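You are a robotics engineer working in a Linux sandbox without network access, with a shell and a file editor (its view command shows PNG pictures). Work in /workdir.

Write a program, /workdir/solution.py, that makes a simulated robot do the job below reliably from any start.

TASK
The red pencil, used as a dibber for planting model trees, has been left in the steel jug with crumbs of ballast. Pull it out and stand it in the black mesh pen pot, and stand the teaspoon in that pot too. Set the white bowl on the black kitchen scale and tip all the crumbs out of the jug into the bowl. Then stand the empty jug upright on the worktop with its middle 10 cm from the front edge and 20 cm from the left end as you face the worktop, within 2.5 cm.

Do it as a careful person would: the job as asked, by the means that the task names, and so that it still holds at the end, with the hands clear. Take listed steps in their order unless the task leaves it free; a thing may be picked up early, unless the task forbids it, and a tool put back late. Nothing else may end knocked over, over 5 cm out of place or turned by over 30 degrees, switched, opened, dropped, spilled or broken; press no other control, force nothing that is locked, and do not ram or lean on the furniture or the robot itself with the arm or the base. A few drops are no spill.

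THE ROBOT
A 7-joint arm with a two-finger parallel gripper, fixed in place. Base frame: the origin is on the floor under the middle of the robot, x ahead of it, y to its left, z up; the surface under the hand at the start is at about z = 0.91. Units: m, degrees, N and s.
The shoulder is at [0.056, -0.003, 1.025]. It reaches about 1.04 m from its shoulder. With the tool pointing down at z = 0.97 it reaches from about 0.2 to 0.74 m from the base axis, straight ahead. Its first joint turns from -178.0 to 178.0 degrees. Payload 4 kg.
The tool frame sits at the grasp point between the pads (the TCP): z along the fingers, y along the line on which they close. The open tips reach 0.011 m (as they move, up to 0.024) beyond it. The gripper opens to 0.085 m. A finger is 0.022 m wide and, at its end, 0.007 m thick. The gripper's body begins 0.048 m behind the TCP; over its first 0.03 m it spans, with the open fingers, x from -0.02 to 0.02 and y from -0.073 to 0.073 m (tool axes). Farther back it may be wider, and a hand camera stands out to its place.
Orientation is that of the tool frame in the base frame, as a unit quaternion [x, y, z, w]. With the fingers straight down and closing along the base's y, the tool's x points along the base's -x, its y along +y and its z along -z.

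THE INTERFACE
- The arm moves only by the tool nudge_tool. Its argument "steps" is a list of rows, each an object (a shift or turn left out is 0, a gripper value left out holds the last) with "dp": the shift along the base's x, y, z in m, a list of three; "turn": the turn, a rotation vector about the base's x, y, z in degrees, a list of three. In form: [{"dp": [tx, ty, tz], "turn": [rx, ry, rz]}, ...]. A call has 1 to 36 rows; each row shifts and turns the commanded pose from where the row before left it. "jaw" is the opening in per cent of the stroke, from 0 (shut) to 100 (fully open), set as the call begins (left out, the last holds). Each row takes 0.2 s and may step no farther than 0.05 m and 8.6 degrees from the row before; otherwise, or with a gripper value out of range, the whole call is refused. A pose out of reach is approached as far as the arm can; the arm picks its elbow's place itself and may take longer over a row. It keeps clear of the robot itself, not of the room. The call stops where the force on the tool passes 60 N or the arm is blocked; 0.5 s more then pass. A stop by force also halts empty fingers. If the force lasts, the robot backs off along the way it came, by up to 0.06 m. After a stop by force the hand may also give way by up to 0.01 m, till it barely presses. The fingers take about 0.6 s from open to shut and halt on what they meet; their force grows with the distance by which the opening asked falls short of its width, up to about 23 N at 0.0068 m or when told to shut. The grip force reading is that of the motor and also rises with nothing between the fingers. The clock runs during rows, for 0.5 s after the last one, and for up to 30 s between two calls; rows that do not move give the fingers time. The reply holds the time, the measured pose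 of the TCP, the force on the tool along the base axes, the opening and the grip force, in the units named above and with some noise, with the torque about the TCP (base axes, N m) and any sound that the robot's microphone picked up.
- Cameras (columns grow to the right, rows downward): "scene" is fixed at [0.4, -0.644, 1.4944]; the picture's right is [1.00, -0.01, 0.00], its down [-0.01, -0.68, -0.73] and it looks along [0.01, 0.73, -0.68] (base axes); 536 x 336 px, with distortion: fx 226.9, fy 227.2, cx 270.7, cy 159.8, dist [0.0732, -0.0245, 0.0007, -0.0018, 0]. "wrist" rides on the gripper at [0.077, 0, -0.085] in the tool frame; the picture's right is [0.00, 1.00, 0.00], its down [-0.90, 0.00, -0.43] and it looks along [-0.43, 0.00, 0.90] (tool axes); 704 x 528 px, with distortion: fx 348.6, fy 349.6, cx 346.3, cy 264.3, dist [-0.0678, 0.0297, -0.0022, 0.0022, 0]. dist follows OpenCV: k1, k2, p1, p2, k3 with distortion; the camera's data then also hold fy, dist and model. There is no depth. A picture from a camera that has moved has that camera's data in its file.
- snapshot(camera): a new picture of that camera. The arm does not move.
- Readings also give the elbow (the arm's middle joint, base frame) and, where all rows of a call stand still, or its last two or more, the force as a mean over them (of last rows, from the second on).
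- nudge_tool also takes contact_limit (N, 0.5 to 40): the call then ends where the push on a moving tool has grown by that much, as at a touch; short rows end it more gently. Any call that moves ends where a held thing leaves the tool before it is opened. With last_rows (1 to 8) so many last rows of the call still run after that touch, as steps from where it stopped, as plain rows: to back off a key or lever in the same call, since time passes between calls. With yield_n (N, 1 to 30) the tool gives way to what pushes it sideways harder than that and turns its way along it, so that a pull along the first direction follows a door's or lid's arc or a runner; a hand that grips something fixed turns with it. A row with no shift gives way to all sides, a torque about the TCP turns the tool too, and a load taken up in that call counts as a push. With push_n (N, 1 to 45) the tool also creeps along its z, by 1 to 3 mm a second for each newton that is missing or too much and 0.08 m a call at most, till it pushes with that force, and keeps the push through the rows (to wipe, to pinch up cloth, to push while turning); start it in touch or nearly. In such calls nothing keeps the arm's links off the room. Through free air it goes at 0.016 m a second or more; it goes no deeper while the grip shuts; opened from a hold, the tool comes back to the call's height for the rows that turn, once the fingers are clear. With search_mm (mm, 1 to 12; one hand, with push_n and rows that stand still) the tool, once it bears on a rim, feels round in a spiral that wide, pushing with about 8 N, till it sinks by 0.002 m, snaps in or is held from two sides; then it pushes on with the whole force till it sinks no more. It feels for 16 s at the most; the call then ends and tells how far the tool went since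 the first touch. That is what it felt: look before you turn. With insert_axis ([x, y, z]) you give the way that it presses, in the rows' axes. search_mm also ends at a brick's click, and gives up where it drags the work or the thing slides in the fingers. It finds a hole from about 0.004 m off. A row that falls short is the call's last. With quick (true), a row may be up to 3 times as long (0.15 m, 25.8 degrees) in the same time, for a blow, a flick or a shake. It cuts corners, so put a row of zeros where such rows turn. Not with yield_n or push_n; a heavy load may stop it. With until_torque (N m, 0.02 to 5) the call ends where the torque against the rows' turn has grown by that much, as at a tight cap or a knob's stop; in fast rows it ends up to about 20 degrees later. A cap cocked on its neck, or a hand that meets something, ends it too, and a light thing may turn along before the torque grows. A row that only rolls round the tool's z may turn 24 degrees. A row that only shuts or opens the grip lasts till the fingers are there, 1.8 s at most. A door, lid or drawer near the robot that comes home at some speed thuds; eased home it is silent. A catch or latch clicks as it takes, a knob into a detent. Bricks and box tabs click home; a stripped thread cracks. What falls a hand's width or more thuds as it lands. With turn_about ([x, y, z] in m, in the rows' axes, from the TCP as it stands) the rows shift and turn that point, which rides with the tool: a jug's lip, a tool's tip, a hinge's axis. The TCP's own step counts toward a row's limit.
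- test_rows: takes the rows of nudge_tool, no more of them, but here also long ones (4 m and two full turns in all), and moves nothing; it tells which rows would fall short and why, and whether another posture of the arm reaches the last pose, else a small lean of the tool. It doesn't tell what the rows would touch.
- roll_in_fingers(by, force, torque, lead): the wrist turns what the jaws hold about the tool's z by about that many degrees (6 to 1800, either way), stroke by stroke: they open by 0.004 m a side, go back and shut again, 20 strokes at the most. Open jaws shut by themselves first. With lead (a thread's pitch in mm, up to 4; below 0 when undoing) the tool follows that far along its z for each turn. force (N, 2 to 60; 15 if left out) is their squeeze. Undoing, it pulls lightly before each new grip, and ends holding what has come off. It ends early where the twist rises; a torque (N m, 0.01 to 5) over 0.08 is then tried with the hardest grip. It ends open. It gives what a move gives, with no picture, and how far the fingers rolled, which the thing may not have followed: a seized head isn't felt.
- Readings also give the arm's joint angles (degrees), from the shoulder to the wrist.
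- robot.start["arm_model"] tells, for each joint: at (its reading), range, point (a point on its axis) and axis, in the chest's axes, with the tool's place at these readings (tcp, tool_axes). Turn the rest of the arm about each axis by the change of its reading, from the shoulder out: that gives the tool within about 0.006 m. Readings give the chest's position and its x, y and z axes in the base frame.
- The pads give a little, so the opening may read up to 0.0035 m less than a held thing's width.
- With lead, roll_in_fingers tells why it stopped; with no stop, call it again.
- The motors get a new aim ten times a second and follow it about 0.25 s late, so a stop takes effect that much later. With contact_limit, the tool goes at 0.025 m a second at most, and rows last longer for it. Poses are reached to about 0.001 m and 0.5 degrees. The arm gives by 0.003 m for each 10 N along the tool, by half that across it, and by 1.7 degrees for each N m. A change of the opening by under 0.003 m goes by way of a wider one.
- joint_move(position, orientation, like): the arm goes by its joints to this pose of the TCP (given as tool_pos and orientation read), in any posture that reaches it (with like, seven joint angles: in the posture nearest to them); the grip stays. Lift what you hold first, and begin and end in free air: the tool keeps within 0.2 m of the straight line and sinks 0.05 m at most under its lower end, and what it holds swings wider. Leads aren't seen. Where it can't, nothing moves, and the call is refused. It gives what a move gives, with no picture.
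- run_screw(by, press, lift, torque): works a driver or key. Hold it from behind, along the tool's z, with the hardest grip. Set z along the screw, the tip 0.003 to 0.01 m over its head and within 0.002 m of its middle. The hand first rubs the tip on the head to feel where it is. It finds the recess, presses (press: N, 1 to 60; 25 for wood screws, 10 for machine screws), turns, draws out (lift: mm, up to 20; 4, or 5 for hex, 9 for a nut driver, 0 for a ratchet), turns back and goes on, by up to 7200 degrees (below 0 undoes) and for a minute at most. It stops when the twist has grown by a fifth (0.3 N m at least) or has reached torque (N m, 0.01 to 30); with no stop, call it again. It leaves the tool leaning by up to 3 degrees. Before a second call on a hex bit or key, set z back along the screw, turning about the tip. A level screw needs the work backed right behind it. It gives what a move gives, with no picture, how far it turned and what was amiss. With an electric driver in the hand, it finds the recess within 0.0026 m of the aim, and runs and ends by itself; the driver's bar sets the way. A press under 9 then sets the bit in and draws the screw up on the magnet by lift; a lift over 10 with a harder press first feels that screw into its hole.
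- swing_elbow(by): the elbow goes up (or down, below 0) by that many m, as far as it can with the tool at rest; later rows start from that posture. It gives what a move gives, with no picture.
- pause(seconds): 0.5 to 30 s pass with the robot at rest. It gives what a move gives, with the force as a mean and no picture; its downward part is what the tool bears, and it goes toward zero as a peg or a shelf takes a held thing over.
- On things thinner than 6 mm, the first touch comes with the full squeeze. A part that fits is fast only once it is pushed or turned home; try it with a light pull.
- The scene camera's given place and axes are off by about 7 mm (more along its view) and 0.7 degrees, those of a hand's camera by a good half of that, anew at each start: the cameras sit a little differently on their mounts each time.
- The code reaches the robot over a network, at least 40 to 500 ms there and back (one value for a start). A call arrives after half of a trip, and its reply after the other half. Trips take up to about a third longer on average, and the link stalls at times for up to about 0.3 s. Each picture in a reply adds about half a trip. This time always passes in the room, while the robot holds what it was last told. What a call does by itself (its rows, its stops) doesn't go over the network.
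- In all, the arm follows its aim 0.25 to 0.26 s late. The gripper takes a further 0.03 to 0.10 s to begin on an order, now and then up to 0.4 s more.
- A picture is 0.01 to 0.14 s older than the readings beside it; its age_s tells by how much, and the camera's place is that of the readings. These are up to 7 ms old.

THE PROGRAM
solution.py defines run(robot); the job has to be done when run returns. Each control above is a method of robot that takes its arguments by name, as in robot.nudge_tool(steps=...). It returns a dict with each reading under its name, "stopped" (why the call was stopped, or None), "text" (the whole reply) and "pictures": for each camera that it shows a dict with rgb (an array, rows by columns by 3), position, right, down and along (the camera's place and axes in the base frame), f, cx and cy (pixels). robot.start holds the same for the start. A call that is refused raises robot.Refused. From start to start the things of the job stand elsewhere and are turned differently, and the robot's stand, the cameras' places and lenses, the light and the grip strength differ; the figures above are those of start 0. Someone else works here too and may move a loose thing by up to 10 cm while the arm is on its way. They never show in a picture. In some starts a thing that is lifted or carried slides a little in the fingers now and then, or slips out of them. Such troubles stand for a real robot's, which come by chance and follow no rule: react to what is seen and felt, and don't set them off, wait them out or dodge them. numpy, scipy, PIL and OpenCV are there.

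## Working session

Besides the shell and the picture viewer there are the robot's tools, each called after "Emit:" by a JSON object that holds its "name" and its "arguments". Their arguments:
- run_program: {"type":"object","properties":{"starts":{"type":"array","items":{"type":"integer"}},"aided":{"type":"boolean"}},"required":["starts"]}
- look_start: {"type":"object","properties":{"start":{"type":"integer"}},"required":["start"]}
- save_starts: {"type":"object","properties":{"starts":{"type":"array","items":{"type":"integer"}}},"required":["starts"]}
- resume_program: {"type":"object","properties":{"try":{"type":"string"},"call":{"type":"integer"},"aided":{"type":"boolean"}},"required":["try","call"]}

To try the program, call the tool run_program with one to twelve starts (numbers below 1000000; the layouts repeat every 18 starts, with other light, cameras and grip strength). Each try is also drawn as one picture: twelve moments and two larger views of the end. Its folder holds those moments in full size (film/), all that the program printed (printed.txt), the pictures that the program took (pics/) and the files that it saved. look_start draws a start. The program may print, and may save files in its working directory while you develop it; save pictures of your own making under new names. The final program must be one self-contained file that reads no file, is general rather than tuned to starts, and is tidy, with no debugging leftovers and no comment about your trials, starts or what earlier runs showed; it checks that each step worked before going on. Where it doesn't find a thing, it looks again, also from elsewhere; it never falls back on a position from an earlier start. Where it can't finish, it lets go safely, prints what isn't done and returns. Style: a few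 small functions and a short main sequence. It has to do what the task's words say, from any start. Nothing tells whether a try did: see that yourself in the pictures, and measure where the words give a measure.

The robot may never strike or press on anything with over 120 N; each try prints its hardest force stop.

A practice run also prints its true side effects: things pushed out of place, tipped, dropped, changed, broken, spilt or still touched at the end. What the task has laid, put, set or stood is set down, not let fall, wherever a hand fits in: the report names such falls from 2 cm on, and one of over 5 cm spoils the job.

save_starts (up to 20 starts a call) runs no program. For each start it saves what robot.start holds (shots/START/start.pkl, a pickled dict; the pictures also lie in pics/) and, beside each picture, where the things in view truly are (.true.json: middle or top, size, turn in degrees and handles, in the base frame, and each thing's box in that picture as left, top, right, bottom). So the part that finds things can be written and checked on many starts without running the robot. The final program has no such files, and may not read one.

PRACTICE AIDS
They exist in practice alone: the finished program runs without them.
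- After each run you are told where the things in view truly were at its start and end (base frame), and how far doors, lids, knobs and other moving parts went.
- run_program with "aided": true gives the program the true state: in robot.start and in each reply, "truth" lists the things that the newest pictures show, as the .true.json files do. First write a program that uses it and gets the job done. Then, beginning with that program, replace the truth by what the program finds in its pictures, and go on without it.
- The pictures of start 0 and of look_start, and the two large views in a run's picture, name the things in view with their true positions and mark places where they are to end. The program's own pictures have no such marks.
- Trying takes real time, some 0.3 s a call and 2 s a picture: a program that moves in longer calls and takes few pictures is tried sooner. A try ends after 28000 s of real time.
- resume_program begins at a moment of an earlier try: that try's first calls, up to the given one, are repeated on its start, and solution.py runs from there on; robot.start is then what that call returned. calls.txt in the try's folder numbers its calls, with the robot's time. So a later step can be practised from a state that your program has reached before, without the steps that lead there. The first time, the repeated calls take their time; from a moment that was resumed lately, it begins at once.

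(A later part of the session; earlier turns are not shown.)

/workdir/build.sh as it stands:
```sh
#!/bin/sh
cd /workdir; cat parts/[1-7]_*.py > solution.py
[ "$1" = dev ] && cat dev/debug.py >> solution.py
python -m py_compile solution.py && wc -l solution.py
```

```bash
cd /workdir; cat parts/6_*.py parts/7_*.py; cat dev/debug.py; cat dev/lg.sh
```

```text
# ---------------------------------------------------------------- ways to take, put and pour

def pinches(thing, pose):
    """Grips on a pencil or spoon, the camera on the side of the end that is to go down.

    A grip is the tool's pose on the thing. It comes with the gap to open to, and with the costs and poses of
    the stances from which the hand may shut, some rolled or skewed.
    """
    skewed, rolled, low = [(0, skew) for skew in (0, 8, -8, 16, -16)], [(15, 0), (-15, 0)], TOP + 0.0007 - pose[2, 3]
    if thing is SPOON:      # end, place along it, height of the fingertips, gap, cost, twists
        stations = [(1, -0.026, low, 0.022, 0, skewed), (-1, 0.006, low, 0.022, 0, skewed),
                    (-1, 0.006, low + 0.0045, 0.022, 1, rolled), (-1, 0.04, low, 0.043, 6, skewed)]
    else:
        low, twists = (-0.009, [(0, 0), *rolled, (30, 0), (-30, 0)]) if slants(pose) else (low, skewed)
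        stations = [(end, -end * x, low, 0.022, 12 * abs(x - 0.055), twists)
                    for end in (1, -1) for x in (0.068, 0.055, 0.042, 0.028)]
    for (end, x, height, gap, cost, twists), tilt in product(stations, range(-5, 50, 10)):
        grip = frame([x, 0, height], slant(90 - 90 * end, tilt), [0, -end, 0])
        grip = shifted(grip, 0.011 * abs(grip[2, 0]) * UP - TIP * grip[:3, 2])
        axis, cost = np.array([x, 0, 0.012 * (thing is SPOON)]), cost + abs(tilt - 35) / 50
        yield grip, gap, [(cost + abs(roll) / 100 + abs(skew) / 12, motion([*axis, roll, 0, skew]) @ shifted(grip, -axis))
                          for roll, skew in twists]


def rim_grips(thing, pose):
    for side, roll in product(range(0, 360, 20), (1, -1)):
        grip = frame(0.07 * heading(side) + 0.054 * UP, slant(side + 180, 22), roll * slant(side, 68))
        yield grip, 0.035, [(0, grip)]


def neck_grips(thing, pose):
    """Grips round the top of the jug that leave room for its handle and spout."""
    for toward, tilt in product((27, 36, 45, 145, 160, 180, -160, -145, -45, -36, -27), (50, 58, 66, 74)):
        if tilt < 70 or 30 < abs(toward) < 90:
            grip = frame(0.102 * UP, slant(toward, tilt), -heading(toward + 90))
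            yield grip, OPEN, [(abs(tilt - 66) / 20, grip)]


def takes(pose, grip, stances, tried):
    """Paths down to a grip and up again with the thing, which is first drawn out if it slants."""
    for (cost, stance), rise in product(stances, (0.08, 0.03)):
        tool, cost = pose @ stance, cost + sum(abs(stance - old).max() < 0.01 for old in tried)
        near = shifted(tool, 0.045 * unit(UP - tool[:3, 2]))
        drawn = shifted(tool, 0.035 * pose[2, 0] * pose[:3, 0] + (0.01 + 0.08 * abs(pose[2, 0])) * UP)
        yield cost + 8 * (0.08 - rise), [shifted(near, rise * UP), near, tool, drawn, shifted(drawn, 0.03 * UP)], grip


def leaning(thing, grip, place, toward, lean):
    """The pose of a pencil or spoon that stands on the end beside the camera and leans toward a heading."""
    end = np.sign(grip[0, 0])
    pose = frame(place, -slant(toward, 90 - lean), -end * heading(toward + 90))
    return pose @ upright(-thing.body[np.argmax(end * thing.body[:, 0]), :3], 0)


def into_pot(room, thing, grip):
    """Paths that lower a thing into the pot, leaning a little away from the hand."""
    pot, spots = room.poses[POT][:3, 3], [(0, 0, 14), (-0.015, 0, 22)]
    if thing is SPOON:
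        spots += [(0.02, 0, 5), *((ahead, way * aside, lean) for way in (1, -1)
                                  for ahead, aside, lean in ((0, 0.015, 10), (-0.003, 0.02, 8), (0.012, 0.014, 5)))]
    for toward, (ahead, aside, lean), short in product(range(0, 360, 20), spots, (0, 0.006, 0.012)):
        place = pot + ahead * heading(toward) + aside * heading(toward + 90) + (0.008 + short) * UP
        tool = leaning(thing, grip, place, toward, lean) @ grip
        crowding = heading(toward) @ unit(room.poses[JUG][:3, 3] - pot)
        yield 0.4 * crowding + 20 * np.hypot(ahead, aside) + 80 * short, [shifted(tool, (0.125 - short) * UP), tool], grip


def onto(place, grip, middle=np.zeros(3)):
    """Paths that stand a thing with its middle on a place."""
    for yaw in range(0, 360, 20):
        tool = upright(place, yaw) @ upright(-middle, 0) @ grip
        yield 0, [shifted(tool, 0.04 * UP), tool], grip


def pan(room):
    return carried(room.poses[SCALE], [PAN])[0]


def onto_pan(room, grip):
    return onto(pan(room) + 0.003 * UP, grip)


def jug_place(room):
    return carried(room.poses[CORNER], [[0.1, -0.2, 0]])[0]


def onto_jug_place(room, grip):
    return onto(jug_place(room) + 0.002 * UP, grip, JUG_MIDDLE)


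def aside(room, near, grip):
    """Paths that set a thing down on a free spot of the worktop, the nearer the better."""
    taken = np.array([jug_place(room), *(pose[:3, 3] for pose in room.poses.values())])
    for place in carried(room.poses[CORNER], plane([0.27, -0.6, 0.008], (0.18, 0.5), 0.06).reshape(-1, 3)):
        cost = 4 * norm(place - near[:3, 3]) - 30 * norm(taken - place, axis=1).min(initial=0.22)
        yield from ((cost, keys, grip) for _, keys, _ in onto(place, grip))


def pours(room, grip):
    """Paths that tip the jug over its rim, which comes down toward the bowl as the jug's foot swings clear.

    They tip it sideways, because the pads bear little twist, and only toward the end a little forward.
    """
    bowl = room.poses[BOWL][:3, 3] + 0.068 * UP
    for ahead, way, forward, back in product(range(0, 360, 15), (1, -1), (0, 12, 24), (0, 0.015)):
        jug, keys = upright([0, 0, 0], ahead - bearing(grip[:3, 2])), []
        for tilt in (5, 45, 70, 95, 120, 140):
            toward = ahead + way * (90 - forward * np.clip((tilt - 70) / 70, 0, 1))
            lip, rise = 0.039 * heading(toward) + 0.115 * UP, 0.022 + back + max(0, 0.125 * np.cos(np.radians(tilt - 8)))
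            spot = bowl - 0.015 * heading(toward) - back * heading(ahead) + rise * UP
            keys.append(shifted(turned(jug, heading(toward + 90), tilt, lip), spot - lip) @ grip)
        yield (forward / 24) ** 2 + 20 * back, keys, grip
# ---------------------------------------------------------------- the steps

def best_takes(arm, thing, grips, uses):
    """Ways to take a thing, ranked together with the best way for each later use."""
    pose, ways = arm.room.poses[thing], []
    firsts = [way for grip, gap, stances in grips(thing, pose)
              for way in arm.ranked(takes(pose, grip, stances, arm.tried), gap, (), [thing], 1)[:1]]
    for way in sorted(firsts, key=by_cost):
        chain = [way]
        for use in uses if len(ways) < 6 else ():
            chain += arm.ranked(use(way.grip), way.gap, (thing, way.grip), [thing], 1, chain[-1].posture)[:1]
        if len(chain) > len(uses):
            ways.append(way._replace(cost=sum(link.cost for link in chain)))
    return sorted(ways, key=by_cost)


def take(eye, thing, grips, *uses, make_room=True):
    """Finds a thing, follows it on the way down, grips it and lifts it. If it is hemmed in, the jug is set aside."""
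    arm, poses, pose = eye.arm, eye.room.poses, eye.locate(thing, 1 + (thing is PENCIL))
    ways = best_takes(arm, thing, grips, uses)
    if not ways and make_room and not slants(pose) and apart(poses[JUG], pose) < 0.2:
        jug_aside(eye)
        raise Setback(f'the {thing.name} was hemmed in')
    way = arm.start_on(ways)
    arm.jaw(way.gap)
    for key in way.keys[:2]:
        arm.follow(poses[thing] @ inv(pose) @ key, step=0.02)
        if eye.track(thing) > 0.02:
            raise Setback(f'the {thing.name} has been moved')
    down, drawn, lifted = poses[thing] @ inv(pose) @ way.keys[2:]
    arm.tried.append(inv(pose) @ way.keys[2])
    if thing in (PENCIL, SPOON) and not slants(pose):
        short = arm.touch_down(down, 0.005)
        arm.follow(shifted(down, (short - 0.001) * UP))
    else:
        short = arm.follow(down, step=0.005, contact_limit=4) and (arm.pose - down)[2, 3]
    if short > 0.0035:
        raise Setback(f'the fingers did not get round the {thing.name}')
    arm.jaw(0)
    if thing is JUG and arm.gap < 0.07:
        arm.jaw(OPEN)
        raise Setback('the fingers did not meet the sides of the jug')
    arm.load = thing, way.grip
    del poses[thing]
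    arm.follow(drawn, lifted, step=0.01)
    eye.check_load()


def vantages(eye, ways, targets):
    """The same ways, begun a little back or aside if the targets are better seen from there."""
    for way, back, side in product(ways, (0, 0.07, 0.13), (0, -0.07, 0.07)):
        toward = bearing(way.keys[0][:3, 2])
        tool = shifted(way.keys[0], side * heading(toward + 90) - back * heading(toward))
        blind = any(eye.would_see(target, tool) < 0.5 for target in targets)
        yield way.cost + 5 * np.hypot(back, side) + 3 * blind, [tool, *way.keys], way.grip


def line_up(eye, use, *targets):
    """Goes to the start of a way to use the load, and anew if the load or a target has shifted. Returns its keys."""
    arm = eye.arm
    for _ in range(4):
        (thing, grip), gap = arm.load, arm.gap + RELEASE
        keys = arm.start_on(arm.ranked(vantages(eye, arm.ranked(use(grip), gap), targets), gap)).keys
        eye.check_load()
        if all([eye.track(target) < 0.004 for target in targets]) and arm.load[1] is grip:
            arm.follow(keys[1], step=0.02)
            arm.safe = keys[1]
            return keys[1:]
    raise Setback(f'the {thing.name} could not be lined up')


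def let_go(eye):
    """Opens the fingers and draws the hand back."""
    arm, (thing, grip) = eye.arm, eye.arm.load
    eye.room.poses[thing] = arm.pose @ inv(grip)
    arm.jaw(min(arm.gap + RELEASE, OPEN))
    back = shifted(arm.pose, 0.05 * unit(0.5 * UP - arm.pose[:3, 2]))
    arm.safe = shifted(back, 0.03 * UP)
    arm.follow(back, arm.safe, step=0.015)


def set_down(eye, keys, floor=TOP):
    """Lowers the load till it touches, and lets go."""
    thing = eye.arm.load[0]
    if eye.arm.touch_down(keys[-1], 0.02) > 0.015:
        raise Setback(f'something is in the way under the {thing.name}')
    let_go(eye)
    pose = eye.room.poses[thing]
    eye.room.poses[thing] = upright([*pose[:2, 3], floor], bearing(pose[:3, 0]))


def jug_aside(eye):
    use = partial(aside, eye.room, eye.room.poses[JUG])
    take(eye, JUG, neck_grips, use, make_room=False)
    set_down(eye, line_up(eye, use))


def stand_in_pot(eye, thing):
    """Lowers a thing to the pot's floor and lets go, unless that is done. Returns the pot's pose after a look."""
    if thing not in eye.room.potted:
        use = partial(into_pot, eye.room, thing)
        eye.locate(POT)
        take(eye, thing, pinches, use)
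        keys = line_up(eye, use, POT)
        if eye.arm.touch_down(keys[-1], 0, 1.5) > 0.02 or eye.track(POT) > 0.02:
            raise Setback(f'the {thing.name} did not go down into the pot')
        eye.room.potted.append(thing)
        let_go(eye)
    return eye.locate(POT, 2)


def pencil_into_pot(eye):
    pot = stand_in_pot(eye, PENCIL)
    score, eye.room.poses[PENCIL] = pencil_in(pot, eye.views)
    if score < 0.2:
        eye.room.potted.remove(PENCIL)
        raise Setback('the pencil is not in the pot')


def spoon_into_pot(eye):
    """The shiny spoon is hard to make out against the mesh, so the check is that it does not lie beside the pot."""
    room, pot = eye.room, stand_in_pot(eye, SPOON)
    room.potted.remove(SPOON)
    if eye.find(SPOON, eye.views, pot[:3, 3], (0.2, 0.2)) and eye.look_again(SPOON, 0.05):
        raise Setback('the teaspoon is not in the pot')
    del room.poses[SPOON]
    room.poses[SPOON_TOP] = shifted(pot, 0.12 * UP)
    room.potted.append(SPOON_TOP)


def bowl_is_on_scale(room):
    return norm(room.poses[BOWL][:3, 3] - pan(room)) < 0.015


def bowl_onto_scale(eye):
    use = partial(onto_pan, eye.room)
    eye.locate(SCALE)
    take(eye, BOWL, rim_grips, use)
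    set_down(eye, line_up(eye, use, SCALE), pan(eye.room)[2])
    eye.locate(BOWL)
    if not bowl_is_on_scale(eye.room):
        raise Setback('the bowl is not on the middle of the scale')


def crumbs_into_bowl(eye):
    arm, pour = eye.arm, partial(pours, eye.room)
    if BOWL not in eye.room.poses or not bowl_is_on_scale(eye.room):
        bowl_onto_scale(eye)
    take(eye, JUG, neck_grips, pour, partial(onto_jug_place, eye.room))
    keys = line_up(eye, pour, BOWL)
    if not bowl_is_on_scale(eye.room):
        raise Setback('the bowl is no longer on the middle of the scale')
    if arm.load[1][2, 3] > 0.109:
        raise Setback('the jug has slid too far down between the fingers')
    for key, angle in zip([*keys[1:], *keys[-2::-1]], (5, 5, 5, 1.5, 1.5, 5, 5, 5, 5, 5)):
        arm.follow(key, step=0.02, angle=angle)
        arm.raise_elbow()
        if key is keys[-1]:
            arm.note(arm.robot.pause(seconds=3))
    if holds_crumbs(eye.check_load(), arm.pose @ inv(arm.load[1])):
        raise Setback('crumbs are left in the jug')


def jug_onto_place(eye):
    use = partial(onto_jug_place, eye.room)
    if not eye.arm.load:
        take(eye, JUG, neck_grips, use)
    set_down(eye, line_up(eye, use))
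    if norm(carried(eye.locate(JUG), [JUG_MIDDLE])[0] - jug_place(eye.room)) > 0.008:
        raise Setback('the jug is not on its place')


def recover(eye):
    """Backs off and sets down whatever the hand holds."""
    arm = eye.arm
    for _ in range(2):
        with suppress(Setback):
            if arm.safe is not None:
                arm.follow(arm.safe, step=0.015)
            if arm.load:
                set_down(eye, arm.start_on(arm.ranked(aside(eye.room, arm.pose, arm.load[1]))).keys)
            return


def attempt(eye, step):
    for _ in range(6):
        try:
            step(eye)
            return True
        except Setback as setback:
            print(f'Setback: {setback}.')
            recover(eye)
    return False


STEPS = [('find the things', Eye.survey),
         ('stand the pencil in the pen pot', pencil_into_pot),
         ('stand the teaspoon in the pen pot', spoon_into_pot),
         ('set the bowl on the scale', bowl_onto_scale),
         ('tip the crumbs into the bowl', crumbs_into_bowl),
         ('stand the jug on its place', jug_onto_place)]


def run(robot):
    eye = Eye(Arm(robot, Room(robot.start['pictures']['scene']['position'])))
    for done, (_, step) in enumerate(STEPS):
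        if not attempt(eye, step):
            print('Not done:', '; '.join(name for name, _ in STEPS[done:]))
            return
    print('All done.')


# ---- development only
import time, pickle, traceback
NAMES={'jug':'ballast jug','pen pot':'pen pot','bowl':'mixing bowl','scale':'kitchen scale','teaspoon':'teaspoon','tins':'small enamel tin','pencil':'pencil'}
class Dev: truth={}; n=0; log=[]; arm=None; shots=[]
def say(*a): Dev.log.append(' '.join(str(x) for x in a))
def fmt(v,k=1e3): return '['+' '.join(f'{x*k:.0f}' if abs(x*k)>=10 else f'{x*k:.1f}' for x in np.ravel(v))+']'
def off(thing,pose):
    t=Dev.truth.get(NAMES.get(thing.name))
    if t is None or pose is None: return ''
    mid={'jug':[0.021,0,0.058],'pen pot':[0,0,0.049],'bowl':[0,0,0.034],'scale':[0,0,0.009],'teaspoon':[0,0,0.007],'tins':[0,0,0.108]}.get(thing.name,[0,0,0])
    e=carried(pose,[mid])[0]-t['centre']
    return f"err{fmt(e)} yaw {bearing(pose[:3,0]):.0f}/{t['yaw']:.0f} slope {np.degrees(np.arcsin(abs(pose[2,0]))):.0f} tilt {np.degrees(np.arccos(np.clip(pose[2,2],-1,1))):.0f}/{t.get('tilt')} z{t['foot_top_z']}"
class Spy:
    def __init__(s,r): s.r=r; s.start=r.start; s.Refused=r.Refused
    def __getattr__(s,name):
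        def call(**k):
            try: out=getattr(s.r,name)(**k)
            except s.r.Refused as e: Dev.n+=1; say('   REFUSED',name,str(e)[:150]); raise
            Dev.n+=1
            if name=='snapshot':
                Dev.truth={t['name']:t for t in out.get('truth') or [] if not(t['name']=='small enamel tin' and t['centre'][2]<1)}; Dev.pic=out['pictures']['wrist']
            elif out['stopped'] or 'out of reach' in out['text']: say('   stop',Dev.n,name,(out['stopped'] or out['text'][:200]).replace('the force on the tool changed by as much as was asked','touch').split(';')[0],'F',fmt(out['ft_force'],1))
            return out
        return call
def wrap(owner,name,after):
    get=(lambda:owner[name]) if isinstance(owner,dict) else (lambda:getattr(owner,name)); f=get()
    def g(*a,**k):
        t=time.time(); r=f(*a,**k); after(r,time.time()-t,*a,**k); return r
    owner.__setitem__(name,g) if isinstance(owner,dict) else setattr(owner,name,g)
tl=lambda k:f"{bearing(k[:3,2]):.0f}/{np.degrees(np.arccos(-k[2,2])):.0f}"
G=globals()
wrap(G,'search',lambda r,dt,th,v,*a:say(f' search {th.name} n{len(v)} {r[0]:.2f}',fmt(r[1][:3,3]) if r[1] is not None else '',off(th,r[1])))
wrap(G,'mount_error',lambda r,dt,*a:say('mount',fmt(r[:3,3]),fmt(Rot.from_matrix(r[:3,:3]).as_rotvec(degrees=True),1)))
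wrap(Arm,'start_on',lambda r,dt,arm,ways:say(f' go #{Dev.n} t{arm.reading["t"]:.0f} n{len(ways)} c{r.cost:.1f}',fmt(arm.pose[:3,3]),tl(arm.pose),fmt(arm.joints,1)))
wrap(Arm,'touch_down',lambda r,dt,arm,*a:say(f' touch #{Dev.n} {r*1e3:.1f}',fmt(arm.reading['ft_force'],1),fmt(arm.joints,1)))
wrap(Arm,'raise_elbow',lambda r,dt,arm:say(f'  pour #{Dev.n} elbow {Dev.elbow:.2f}>{arm.reading["elbow"][2]:.2f}',tl(arm.pose),fmt(arm.joints,1),fmt(arm.reading['ft_force'],1)))
wrap(Arm,'follow',lambda r,dt,arm,*a,**k:setattr(Dev,'elbow',arm.reading['elbow'][2]))
wrap(Arm,'jaw',lambda r,dt,arm,g:say(f' jaw #{Dev.n} {g} -> {arm.gap*1e3:.1f}'))
def _snap(r,dt,eye,*a):
    if eye.arm.load and not a: th,g=eye.arm.load; say(f'  held #{Dev.n} {th.name} gap {eye.arm.gap*1e3:.1f}',off(th,eye.arm.pose@inv(g)))
    Dev.view=r; Dev.shots.append(dict(n=Dev.n,pic={k:(cv2.imencode('.png',v)[1] if k=='rgb' else v) for k,v in Dev.pic.items()},tool=r.camera@inv(eye.mount),mount=eye.mount,wood=eye.wood,gap=eye.arm.gap,truth=Dev.truth,load=eye.arm.load and (eye.arm.load[0].name,eye.arm.load[1]),poses={t.name:p for t,p in eye.room.poses.items()},moment=eye.arm.reading['moment'],force=eye.arm.reading.get('mean force')))
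wrap(Eye,'snap',_snap)
wrap(Eye,'track',lambda r,dt,eye,th:say(f' track #{Dev.n} {th.name} {match(th,[Dev.view],eye.room.poses[th][None])[0]:.2f} vis {visible(th,[Dev.view],eye.room.poses[th]):.2f}',off(th,eye.room.poses[th])))
def _load(r,dt,eye):
    th,g=eye.arm.load; p=eye.arm.pose@inv(g); say(f' load #{Dev.n} {th.name} {match(th,[Dev.view],p[None])[0]:.2f} gap {eye.arm.gap*1e3:.1f} grip {fmt(g[:3,3])} {tl(g)}',off(th,p))
wrap(Eye,'check_load',_load)
wrap(G,'pencil_in',lambda r,dt,*a:say(f' inpot {r[0]:.2f}',off(PENCIL,r[1])))
wrap(G,'holds_crumbs',lambda r,dt,*a:say(' crumbs',r))
_init=Setback.__init__
def _sb(self,*a): say('SETBACK',Dev.n,*a); _init(self,*a)
Setback.__init__=_sb
_run=run
def run(robot):
    t=time.time()
    try: _run(Spy(robot))
    except Setback: pass
    except Exception: print(traceback.format_exc()[-500:])
    open('log.txt','w').write('\n'.join(Dev.log)+'\n'); pickle.dump(Dev.shots,open('shots.pkl','wb'))
    print(f'calls {Dev.n} real {time.time()-t:.0f}s cpu {time.process_time():.0f}s', )
#!/bin/sh
# condensed log
grep -v "^ track\|^  held\| jaw #[0-9]* 0\.0" /workdir/runs/$1/log.txt | sed -n "${2:-17},${3:-400}p" | sed 's/ slope 0 tilt 0\/0//; s/nudge_tool stopped //; s/ z\[0.91, [0-9.]*\]//' | cut -c1-150
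```

```bash
cd /workdir; printf '\n\n' >> parts/6_plans.py; tail -c 200 parts/5_eye.py | od -c | tail -3; ./build.sh dev
```

```text
0000260                                   r   e   t   u   r   n       v
0000300   i   e   w   s   [   0   ]  \n
0000310
1162 solution.py
```

Emit:
{"name": "run_program", "arguments": {"starts": [54,55,57,59,61,64]}}

```text
start 54: the program ran to its end; ended at 563 s after 251 calls; force stops 0; side effects: none; picture: runs/038_start54/film.png
truly, at the start (base frame, m): pencil middle [0.667, 0.398, 0.914], turned -131.0 degrees; pen pot middle [0.419, 0.038, 0.959], turned 137.0 degrees; teaspoon middle [0.453, -0.458, 0.917], turned -18.0 degrees; mixing bowl middle [0.554, -0.187, 0.944], turned -175.0 degrees; kitchen scale pan top [0.616, 0.05, 0.928], turned -90.0 degrees; ballast jug middle [0.748, 0.25, 0.968], turned -40.0 degrees; hobby cupboard worktop top [0.688, -0.5, 0.91], turned -90.0 degrees; small enamel tin middle [0.62, 0.448, 1.018], turned 180.0 degrees; kitchen scale tare button middle [0.512, -0.005, 0.929], slid to -0.0 (shut 0.0, open 0.002); kitchen scale middle [0.598, 0.05, 0.919], turned -90.0 degrees; small enamel tin middle [0.62, 0.448, 0.946], turned 180.0 degrees
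truly, at the end (base frame, m): pencil middle [0.428, 0.025, 0.986], turned -57.0 degrees; pen pot middle [0.419, 0.038, 0.959], turned 137.0 degrees; teaspoon middle [0.42, 0.013, 0.98], turned 143.0 degrees; mixing bowl middle [0.615, 0.051, 0.962], turned 167.0 degrees; kitchen scale pan top [0.616, 0.05, 0.928], turned -90.0 degrees; ballast jug middle [0.483, 0.389, 0.968], turned -59.0 degrees; hobby cupboard worktop top [0.688, -0.5, 0.91], turned -90.0 degrees; small enamel tin middle [0.62, 0.448, 1.018], turned 180.0 degrees; small enamel tin middle [0.62, 0.448, 0.946], turned 180.0 degrees
truly, parts that move: kitchen scale tare button slides from 0 (shut) to 2 (open) mm: -0 at the start, -0 to -0 on the way, -0 at the end; top left hobby cupboard drawer slides from 0 (shut) to 475 (open) mm: 0 at the start, 0 to 0 on the way, 0 at the end; second left hobby cupboard drawer slides from 0 (shut) to 475 (open) mm: 0 at the start, 0 to 0 on the way, 0 at the end
Setback: crumbs are left in the jug.
All done.
calls 251 real 784s cpu 122s

start 55: the program ran to its end; ended at 472 s after 233 calls; force stops 0; side effects: none; picture: runs/038_start55/film.png
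truly, at the start (base frame, m): pencil middle [0.667, 0.298, 0.914], turned -131.0 degrees; pen pot middle [0.475, 0.161, 0.959], turned -86.0 degrees; teaspoon middle [0.439, -0.277, 0.917], turned -85.0 degrees; mixing bowl middle [0.51, -0.483, 0.944], turned -87.0 degrees; kitchen scale pan top [0.616, -0.05, 0.928], turned -90.0 degrees; ballast jug middle [0.737, 0.176, 0.968], turned -40.0 degrees; kitchen scale tare button middle [0.512, -0.105, 0.929], slid to -0.0 (shut 0.0, open 0.002)
truly, at the end (base frame, m): pencil middle [0.486, 0.148, 0.986], turned -44.0 degrees; pen pot middle [0.475, 0.161, 0.959], turned -86.0 degrees; teaspoon middle [0.471, 0.191, 0.983], turned -76.0 degrees; mixing bowl middle [0.618, -0.051, 0.962], turned -48.0 degrees; ballast jug middle [0.484, 0.29, 0.968], turned -59.0 degrees; small enamel tin middle [0.62, 0.348, 1.018], turned 180.0 degrees; small enamel tin middle [0.62, 0.348, 0.946], turned 180.0 degrees
truly, parts that move: kitchen scale tare button slides from 0 (shut) to 2 (open) mm: -0 at the start, -0 to -0 on the way, -0 at the end; top left hobby cupboard drawer slides from 0 (shut) to 475 (open) mm: 0 at the start, 0 to 0 on the way, 0 at the end; second left hobby cupboard drawer slides from 0 (shut) to 475 (open) mm: 0 at the start, 0 to 0 on the way, 0 at the end
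Setback: the teaspoon has been moved.
All done.
calls 233 real 711s cpu 114s

start 57: the program ran to its end; ended at 478 s after 215 calls; force stops 0; side effects: none; picture: runs/038_start57/film.png
truly, at the start (base frame, m): pencil middle [0.617, 0.349, 0.914], turned -131.0 degrees; pen pot middle [0.383, 0.2, 0.959], turned -93.0 degrees; teaspoon middle [0.519, -0.482, 0.917], turned -156.0 degrees; mixing bowl middle [0.63, -0.258, 0.944], turned 108.0 degrees; kitchen scale pan top [0.566, 0.0, 0.928], turned -90.0 degrees; ballast jug middle [0.61, 0.18, 0.968], turned -40.0 degrees; hobby cupboard worktop top [0.638, -0.55, 0.91], turned -90.0 degrees; kitchen scale tare button middle [0.462, -0.055, 0.929], slid to -0.0 (shut 0.0, open 0.002); kitchen scale middle [0.548, 0.0, 0.919], turned -90.0 degrees
truly, at the end (base frame, m): pencil middle [0.378, 0.229, 0.998], turned 96.0 degrees; pen pot middle [0.383, 0.2, 0.959], turned -93.0 degrees; teaspoon middle [0.38, 0.2, 0.973], turned 141.0 degrees; mixing bowl middle [0.569, 0.002, 0.962], turned 111.0 degrees; kitchen scale pan top [0.566, 0.0, 0.928], turned -90.0 degrees; ballast jug middle [0.44, 0.348, 0.968], turned -1.0 degrees; small enamel tin middle [0.57, 0.398, 1.018], turned -180.0 degrees; small enamel tin middle [0.57, 0.398, 0.946], turned -180.0 degrees; kitchen scale middle [0.548, 0.0, 0.919], turned -90.0 degrees
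truly, parts that move: kitchen scale tare button slides from 0 (shut) to 2 (open) mm: -0 at the start, -0 to -0 on the way, -0 at the end; second left hobby cupboard drawer slides from 0 (shut) to 475 (open) mm: 0 at the start, 0 to 0 on the way, 0 at the end; top left hobby cupboard drawer slides from 0 (shut) to 475 (open) mm: 0 at the start, 0 to 0 on the way, 0 at the end
All done.
calls 215 real 715s cpu 110s

start 59: the program ran to its end; ended at 464 s after 234 calls; force stops 0; side effects: none; picture: runs/038_start59/film.png
truly, at the start (base frame, m): pencil middle [0.667, 0.299, 0.914], turned -131.0 degrees; pen pot middle [0.421, 0.126, 0.959], turned -57.0 degrees; teaspoon middle [0.51, -0.638, 0.917], turned 60.0 degrees; mixing bowl middle [0.607, -0.317, 0.944], turned -165.0 degrees; kitchen scale pan top [0.616, -0.05, 0.928], turned -90.0 degrees; ballast jug middle [0.723, 0.148, 0.968], turned -40.0 degrees; hobby cupboard worktop top [0.688, -0.6, 0.91], turned -90.0 degrees; kitchen scale tare button middle [0.512, -0.105, 0.929], slid to -0.0 (shut 0.0, open 0.002); kitchen scale middle [0.598, -0.05, 0.919], turned -90.0 degrees
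truly, at the end (base frame, m): pencil middle [0.435, 0.118, 0.986], turned -29.0 degrees; pen pot middle [0.421, 0.126, 0.959], turned -57.0 degrees; teaspoon middle [0.428, 0.136, 0.977], turned 68.0 degrees; mixing bowl middle [0.618, -0.051, 0.962], turned -147.0 degrees; kitchen scale pan top [0.616, -0.05, 0.928], turned -90.0 degrees; ballast jug middle [0.48, 0.311, 0.968], turned 80.0 degrees; small enamel tin middle [0.62, 0.348, 1.018], turned -180.0 degrees; small enamel tin middle [0.62, 0.348, 0.946], turned -180.0 degrees; kitchen scale middle [0.598, -0.05, 0.919], turned -90.0 degrees
truly, parts that move: kitchen scale tare button slides from 0 (shut) to 2 (open) mm: -0 at the start, -0 to -0 on the way, -0 at the end; top left hobby cupboard drawer slides from 0 (shut) to 475 (open) mm: 0 at the start, 0 to 0 on the way, 0 at the end
Setback: the pencil is no longer where it was.
All done.
calls 234 real 701s cpu 114s

start 61: the program ran to its end; ended at 567 s after 271 calls; force stops 0; side effects: none; picture: runs/038_start61/film.png
truly, at the start (base frame, m): pencil middle [0.667, 0.348, 0.914], turned -131.0 degrees; pen pot middle [0.443, 0.166, 0.959], turned -71.0 degrees; teaspoon middle [0.475, -0.413, 0.917], turned -32.0 degrees; mixing bowl middle [0.651, -0.267, 0.944], turned -102.0 degrees; kitchen scale pan top [0.616, 0.0, 0.928], turned -90.0 degrees; ballast jug middle [0.723, 0.181, 0.968], turned -40.0 degrees; hobby cupboard worktop top [0.688, -0.55, 0.91], turned -90.0 degrees; kitchen scale tare button middle [0.512, -0.055, 0.929], slid to -0.0 (shut 0.0, open 0.002); kitchen scale middle [0.598, 0.0, 0.919], turned -90.0 degrees
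truly, at the end (base frame, m): pencil middle [0.45, 0.18, 0.986], turned 71.0 degrees; pen pot middle [0.442, 0.166, 0.959], turned -71.0 degrees; teaspoon middle [0.44, 0.191, 0.98], turned -138.0 degrees; mixing bowl middle [0.618, -0.001, 0.962], turned -123.0 degrees; kitchen scale pan top [0.616, 0.0, 0.928], turned -90.0 degrees; ballast jug middle [0.483, 0.357, 0.968], turned 73.0 degrees; hobby cupboard worktop top [0.688, -0.55, 0.91], turned -90.0 degrees; small enamel tin middle [0.62, 0.398, 1.018], turned 180.0 degrees; small enamel tin middle [0.62, 0.398, 0.946], turned 180.0 degrees; kitchen scale middle [0.598, 0.0, 0.919], turned -90.0 degrees
truly, parts that move: kitchen scale tare button slides from 0 (shut) to 2 (open) mm: -0 at the start, -0 to -0 on the way, -0 at the end; top left hobby cupboard drawer slides from 0 (shut) to 475 (open) mm: 0 at the start, 0 to 0 on the way, 0 at the end
Setback: the pencil slipped out of the fingers.
Setback: the bowl has been moved.
All done.
calls 271 real 765s cpu 121s

start 64: the program ran to its end; ended at 745 s after 329 calls; force stops 0; side effects: none; picture: runs/038_start64/film.png
truly, at the start (base frame, m): pencil middle [0.634, 0.271, 0.986], turned -79.0 degrees; pen pot middle [0.444, 0.172, 0.959], turned 35.0 degrees; teaspoon middle [0.409, -0.248, 0.917], turned -100.0 degrees; mixing bowl middle [0.565, -0.197, 0.944], turned -158.0 degrees; kitchen scale pan top [0.616, 0.0, 0.928], turned -90.0 degrees; ballast jug middle [0.653, 0.253, 0.968], turned -40.0 degrees; hobby cupboard worktop top [0.688, -0.55, 0.91], turned -90.0 degrees; kitchen scale tare button middle [0.512, -0.055, 0.929], slid to -0.0 (shut 0.0, open 0.002); kitchen scale middle [0.598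, 0.0, 0.919], turned -90.0 degrees
truly, at the end (base frame, m): pencil middle [0.617, 0.271, 0.985], turned -64.0 degrees; pen pot middle [0.444, 0.172, 0.959], turned 35.0 degrees; teaspoon middle [0.409, -0.248, 0.917], turned -100.0 degrees; mixing bowl middle [0.565, -0.197, 0.944], turned -158.0 degrees; kitchen scale pan top [0.616, 0.0, 0.928], turned -90.0 degrees; ballast jug middle [0.649, 0.255, 0.968], turned -43.0 degrees; small enamel tin middle [0.62, 0.398, 1.018], turned 180.0 degrees; small enamel tin middle [0.62, 0.398, 0.946], turned 180.0 degrees; kitchen scale middle [0.598, 0.0, 0.919], turned -90.0 degrees
truly, parts that move: kitchen scale tare button slides from 0 (shut) to 2 (open) mm: -0 at the start, -0 to -0 on the way, -0 at the end
Setback: the pencil was not found.
Setback: the pencil was not found.
Setback: the pencil was not found.
Setback: the pencil was not found.
Setback: the pencil was not found.
Setback: the pencil was not found.
Not done: stand the pencil in the pen pot; stand the teaspoon in the pen pot; set the bowl on the scale; tip the crumbs into the bowl; stand the jug on its place
calls 329 real 1054s cpu 141s
```

```bash
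cd /workdir; sed -n 1,70p runs/038_start64/log.txt | cut -c1-170
```

```text
 jaw #1 0 -> 0.1
 go #6 t18 n7 c-0.5 [459 318 1209] 66/27 [28 11 -0.9 71 -16 76 64]
 go #9 t23 n13 c-1.0 [444 100 1214] 56/25 [7.7 -0.1 9.5 81 -21 86 94]
 go #13 t29 n14 c-0.9 [439 -106 1220] 44/20 [-29 5.9 2.5 72 -20 96 120]
 go #19 t45 n14 c-0.6 [450 -215 1211] -63/26 [-9.9 3.7 6.9 78 18 80 -76]
 go #23 t51 n7 c-1.0 [464 -441 1208] -70/28 [-40 22 2.2 56 12 78 -51]
mount [0.4 3.2 -9.5] [0.1 0.1 0.1]
 search bowl n6 0.68 [567 -198 910] 
 search scale n6 0.63 [598 -0.7 910] 
 search tins n6 0.59 [620 397 910] 
 search box n6 0.34 [868 -101 910] 
 search pen pot n6 0.34 [444 172 910] 
 search jug n6 0.37 [638 266 910] 
 search corner of the worktop n6 0.50 [378 549 910] 
 search glass n6 0.33 [687 -499 910] 
 search teaspoon n6 0.32 [408 -248 910] 
 search pencil n6 0.33 [604 267 1048] 
 go #27 t88 n8 c-1.4 [394 172 1166] -0/15 [19 -0.9 -14 87 8.5 81 -34]
 search pen pot n1 0.28 [445 171 910] 
 go #31 t96 n6 c-1.3 [554 266 1207] 1/15 [32 28 -2.3 42 9.3 97 -31]
 go #35 t102 n6 c-0.5 [494 306 1167] -21/43 [58 19 0.6 76 42 79 -57]
 search pencil n2 0.04 [641 252 914] 
 go #39 t109 n6 c-0.2 [522 289 1191] -17/29 [46 21 0.0 61 25 85 -43]
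 search pencil n3 0.02 [644 250 914] 
 go #43 t120 n6 c-0.8 [556 326 1201] 64/27 [25 24 -0.3 53 -16 82 67]
 go #47 t127 n14 c-1.0 [545 105 1205] 55/24 [1.4 14 1.9 66 -20 86 92]
 go #51 t134 n20 c-0.9 [541 -107 1210] 44/20 [-24 19 -0.2 56 -19 96 113]
 go #57 t151 n12 c-0.6 [549 -223 1202] -60/26 [-13 17 1.8 63 18 82 -77]
 go #61 t159 n6 c-0.9 [560 -448 1201] -67/27 [-35 37 1.3 31 13 88 -54]
 search pencil n5 0.11 [669 340 914] 
 go #66 t173 n6 c-0.9 [634 304 1072] 45/15 [25 38 -1.8 50 -4.0 78 20]
 go #70 t181 n13 c-0.3 [570 345 1047] -7/36 [48 28 -0.2 81 36 55 -14]
 search pencil n2 0.00  
 go #74 t190 n11 c0.0 [601 326 1064] 8/23 [36 30 -1.3 68 13 62 6.9]
 search pencil n3 0.00  
SETBACK 76 the pencil was not found
 go #79 t199 n8 c-1.5 [410 135 1166] 45/16 [15 -1.8 0.8 88 -7.8 80 31]
 search pen pot n1 0.29 [445 170 910] 
 go #82 t205 n6 c-1.0 [634 304 1072] 45/15 [25 38 -0.9 50 -4.5 78 20]
 go #86 t213 n13 c-0.3 [570 344 1047] -7/36 [48 27 0.3 81 35 54 -14]
 search pencil n2 0.00  
 go #90 t222 n11 c0.0 [601 325 1065] 8/23 [36 30 -0.7 68 13 62 7.2]
 search pencil n3 0.00  
 go #94 t230 n7 c-0.9 [556 326 1201] 64/27 [24 24 -0.7 53 -16 82 67]
 go #98 t238 n14 c-1.0 [545 106 1204] 55/24 [2.2 14 2.8 66 -20 86 92]
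 go #102 t244 n20 c-0.9 [541 -107 1210] 44/20 [-24 19 0.2 56 -19 96 113]
 go #107 t260 n12 c-0.6 [549 -223 1202] -60/26 [-13 17 1.9 62 17 82 -77]
 go #111 t268 n6 c-0.9 [562 -448 1199] -67/27 [-35 37 0.9 32 13 87 -54]
 search pencil n5 0.11 [658 304 914] 
 go #115 t279 n9 c-1.2 [609 303 1073] -0/15 [33 35 -0.5 54 8.9 78 -34]
 go #119 t287 n13 c-0.4 [548 343 1031] -21/43 [54 32 -1.0 81 48 64 -69]
 search pencil n2 0.03 [589 320 914] 
 go #123 t295 n8 c0.0 [576 325 1056] -17/29 [45 31 0.3 70 27 67 -50]
 search pencil n3 0.01 [587 320 914] 
SETBACK 125 the pencil was not found
 go #128 t303 n8 c-1.5 [395 168 1166] 0/15 [32 -1.4 -0.8 88 8.4 80 -34]
 search pen pot n1 0.30 [444 170 910] 
 go #131 t309 n9 c-1.3 [608 303 1072] 0/15 [33 35 0.0 54 8.5 78 -34]
 go #135 t317 n13 c-0.4 [548 343 1032] -21/43 [55 32 -0.4 82 48 64 -69]
 search pencil n2 0.03 [588 316 914] 
 go #139 t325 n8 c-0.0 [576 326 1057] -16/29 [44 31 0.0 70 27 66 -50]
 search pencil n3 0.01 [586 320 914] 
 go #144 t337 n6 c-0.8 [557 326 1201] 64/26 [24 24 -0.5 53 -16 82 67]
 go #148 t345 n14 c-1.0 [544 106 1206] 55/24 [-0.2 14 -0.6 66 -19 86 91]
 go #152 t352 n20 c-0.9 [541 -106 1210] 44/20 [-23 19 1.8 56 -20 96 113]
 go #158 t369 n12 c-0.6 [549 -222 1203] -60/26 [-13 17 2.7 63 17 82 -77]
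 go #162 t377 n6 c-0.9 [561 -448 1200] -67/28 [-35 37 1.4 33 13 87 -55]
 search pencil n5 0.11 [658 307 914] 
 go #166 t389 n6 c-1.2 [608 307 1072] 0/15 [33 35 -1.2 54 9.3 78 -34]
 go #170 t397 n13 c-0.4 [548 346 1032] -21/43 [55 32 -0.8 81 48 64 -69]
```

```bash
cd /workdir; grep -n "crumbs" runs/038_start54/log.txt; dev/lg.sh 038_start54 60 130; cat dev/shots.py
```

```text
111: crumbs True
112:SETBACK 193 crumbs are left in the jug
140: crumbs False
 go #142 t321 n50 c5.1 [549 27 1025] 21/22 [-2.2 13 0.2 101 -12 47 -61]
 load #144 bowl 0.03 gap 11.9 grip [-54 -45 54] 40/22 
   stop 149 in row 14: touch F [0.0 -0.4 -2.0]
 touch #149 -4.8 [0.0 -0.4 -2.0] [-2.6 15 -0.3 106 -13 39 -59]
 go #153 t343 n6 c-1.4 [564 48 1157] 1/15 [5.9 16 -0.3 70 1.5 80 -6.6]
 search bowl n1 0.52 [614 52 928] 
 go #157 t350 n6 c-1.0 [645 249 1170] 10/30 [26 25 -1.7 60 10 67 -30]
 search jug n1 0.40 [732 263 910] 
 go #161 t369 n6 c3.7 [705 266 1128] -5/74 [39 28 -1.3 97 105 45 -125]
 jaw #170 0 -> 77.5
 load #173 jug 0.11 gap 77.5 grip [0.0 0.0 102] 36/74 
 go #175 t393 n26 c7.1 [573 11 1148] -31/74 [34 9.7 2.2 121 94 60 -123]
 load #177 jug 0.11 gap 77.5 grip [0.0 0.0 102] 36/74 
  pour #181 elbow 1.42>1.42 -41/79 [36 18 -1.0 115 90 74 -86] [-0.1 0.4 -3.0]
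  pour #182 elbow 1.40>1.40 -45/85 [39 27 0.2 114 92 82 -70] [0.6 -0.8 -3.0]
  pour #183 elbow 1.36>1.36 -50/87 [41 38 1.2 109 88 87 -50] [-0.5 -0.3 -1.5]
  pour #184 elbow 1.32>1.32 -57/91 [42 45 2.2 99 84 94 -22] [0.0 0.0 -3.5]
  pour #185 elbow 1.29>1.29 -61/95 [42 51 3.5 92 82 98 -1.2] [0.3 -0.1 -3.0]
  pour #187 elbow 1.32>1.32 -57/91 [42 45 2.6 99 84 93 -22] [0.5 -0.9 -1.8]
  pour #188 elbow 1.36>1.36 -51/88 [41 38 2.0 109 88 87 -51] [0.8 0.4 -2.5]
  pour #189 elbow 1.40>1.40 -45/85 [39 27 1.1 114 92 81 -71] [-0.1 0.3 -1.0]
  pour #190 elbow 1.42>1.42 -42/79 [36 18 -0.3 115 90 74 -85] [0.8 -0.4 -1.5]
  pour #191 elbow 1.44>1.44 -32/74 [32 9.6 -0.8 121 94 60 -123] [-1.1 -0.3 -1.4]
 load #193 jug 0.12 gap 77.5 grip [0.0 0.0 102] 36/74 
 crumbs True
SETBACK 193 crumbs are left in the jug
 go #196 t436 n58 c-4.7 [588 -201 1060] -84/74 [12 39 2.1 91 74 82 -130]
   stop 198 in row 17: touch F [0.1 -0.5 -1.2]
 touch #198 -8.4 [0.1 -0.5 -1.2] [12 44 2.7 93 74 80 -136]
 go #202 t455 n9 c-1.2 [551 -166 1187] -45/15 [-16 19 -2.7 59 8.7 89 -31]
 search jug n1 0.43 [589 -201 910] 
 go #206 t473 n6 c4.2 [582 -178 1129] -73/66 [13 25 1.4 94 70 74 -115]
 jaw #215 0 -> 78.2
 load #218 jug 0.21 gap 78.2 grip [0.0 0.0 102] 45/66 
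 go #220 t498 n24 c7.8 [464 81 1148] -33/66 [52 3.1 -2.4 120 71 75 -115]
 load #222 jug 0.19 gap 78.2 grip [0.0 0.0 102] 45/66 
  pour #226 elbow 1.42>1.42 -47/73 [45 19 11 107 78 72 -75] [0.0 0.4 -2.4]
  pour #227 elbow 1.39>1.39 -53/82 [47 30 12 106 81 80 -63] [0.8 -0.6 -2.0]
  pour #228 elbow 1.34>1.34 -59/88 [47 42 12 100 78 87 -45] [-0.2 0.3 -1.8]
  pour #229 elbow 1.29>1.29 -63/95 [47 51 13 92 77 94 -20] [-0.7 0.1 -2.6]
  pour #230 elbow 1.25>1.25 -67/101 [46 57 14 85 78 99 0.5] [-0.2 0.0 -1.8]
  pour #232 elbow 1.29>1.29 -63/95 [48 50 13 92 77 94 -20] [0.0 -0.9 -2.2]
  pour #233 elbow 1.34>1.34 -59/88 [48 42 12 100 78 86 -45] [-0.1 0.4 -3.4]
  pour #234 elbow 1.39>1.39 -53/82 [47 30 12 106 81 79 -62] [-0.4 0.3 -1.8]
  pour #235 elbow 1.42>1.42 -48/73 [45 19 11 107 78 72 -75] [-0.5 -0.8 -2.2]
  pour #236 elbow 1.44>1.44 -32/66 [41 7.2 12 115 81 53 -108] [0.2 0.5 -2.8]
 load #238 jug 0.20 gap 78.2 grip [0.0 0.0 102] 45/66 
 crumbs False
 go #240 t542 n15 c1.3 [473 408 1053] -15/66 [74 36 0.5 90 71 75 -124]
 load #242 jug 0.20 gap 78.2 grip [0.0 0.0 102] 45/66 
   stop 245 in row 10: touch F [-0.6 -0.3 0.2]
 touch #245 -1.5 [-0.6 -0.3 0.2] [74 40 1.0 93 72 73 -129]
 go #249 t561 n8 c-1.3 [422 406 1188] 0/15 [55 27 0.0 47 12 97 -53]
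 search jug n1 0.43 [472 407 910] 
import sys,pickle,glob
for f in ('1_geometry','2_things','3_vision'): exec(open(f'/workdir/parts/{f}.py').read())
np.set_printoptions(precision=1,suppress=True,linewidth=200)
BY={t.name:t for t in (*THINGS,SPOON_TOP)}
def shots(run):
    d=sorted(glob.glob(f'/workdir/runs/{run}*'))[0]; return {s['n']:s for s in pickle.load(open(d+'/shots.pkl','rb'))}
def view(s,masked=True):
    pic=dict(s['pic']); pic['rgb']=cv2.imdecode(pic['rgb'],1)
    return View(pic,s['tool'],s['mount'],s['wood'],hand(s['gap'],*((BY[s['load'][0]],s['load'][1]) if s['load'] and masked else ())))
def show(v,items=(),mask=False,text=''):
    im=np.uint8(np.clip(v.rgb*[165,126,90],0,255))[...,::-1].copy()
    if mask: im[v.clear<0.5]+=np.uint8([40,0,0])
    for i,pts in enumerate(items):
        for p in v.project(pts): 
            if abs(p).max()<2000: cv2.circle(im,np.int32(p*16),20,[(0,255,0),(255,255,0),(255,0,255)][min(i,2)],-1,cv2.LINE_AA,4)
    cv2.putText(im,text,(5,22),0,0.8,(0,255,255),2); return im
def sheet(ims,cols=3,scale=0.7,out='/tmp/a.png'):
    ims=[cv2.resize(i,None,fx=scale,fy=scale,interpolation=cv2.INTER_AREA) for i in ims]
    while len(ims)%cols: ims.append(np.zeros_like(ims[0]))
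    cv2.imwrite(out,np.vstack([np.hstack(ims[i:i+cols]) for i in range(0,len(ims),cols)]))
if __name__=='__main__':
    S=shots(sys.argv[1]); ims=[]
    for n in map(int,sys.argv[2:]):
        s=S[min(S,key=lambda k:abs(k-n))]; it=[np.vstack([carried(p,BY[k].points) for k,p in s['poses'].items()]+[np.zeros((1,3))])]
        if s['load']: it.append(carried(s['tool']@inv(s['load'][1]),BY[s['load'][0]].points))
        ims.append(show(view(s),it,text=str(s['n'])))
    sheet(ims,3 if len(ims)!=4 else 2,0.7)
```

```bash
cd /workdir/dev; OMP_NUM_THREADS=1 python shots.py 038_start64 8 33 37 41 68 72
```

```text
Traceback (most recent call last):
  File "/workdir/dev/shots.py", line 24, in <module>
    s=S[min(S,key=lambda k:abs(k-n))]; it=[np.vstack([carried(p,BY[k].points) for k,p in s['poses'].items()]+[np.zeros((1,3))])]
                                                                ~~^^^
KeyError: 'whatever may stand on the worktop'
```

View /tmp/a.png

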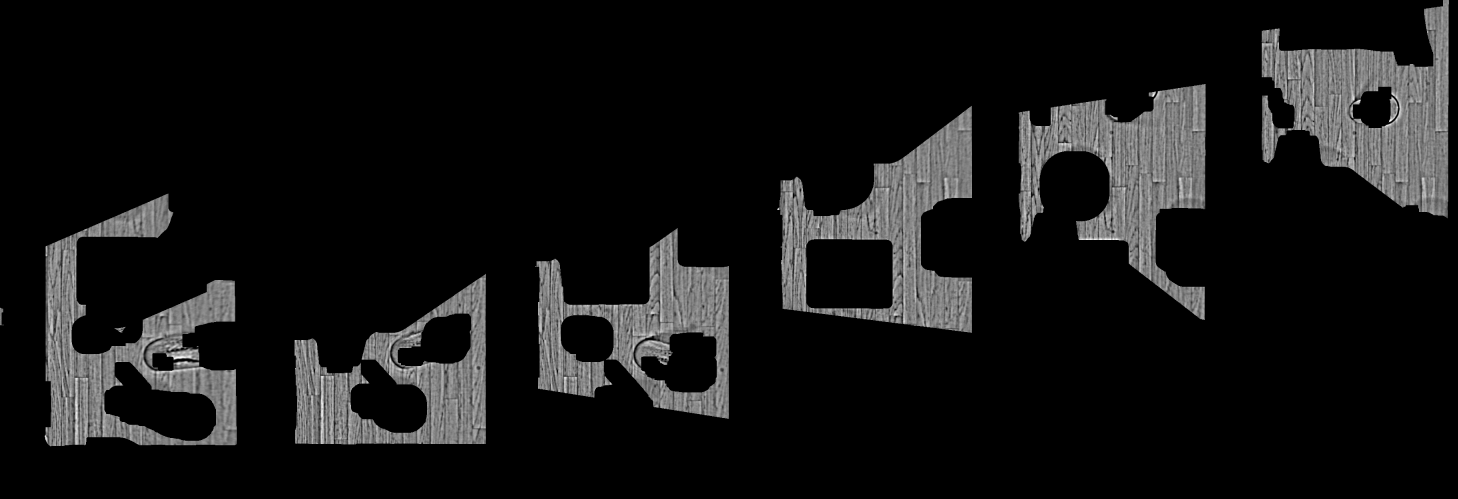

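```bash
cd /workdir/dev; sed -i 's/for k,p in s\[.poses.\].items()\]+/for k,p in s["poses"].items() if k in BY]+/' shots.py; OMP_NUM_THREADS=1 python shots.py 038_start64 8 33 37 41 68 72
```

```text
(no output)
```

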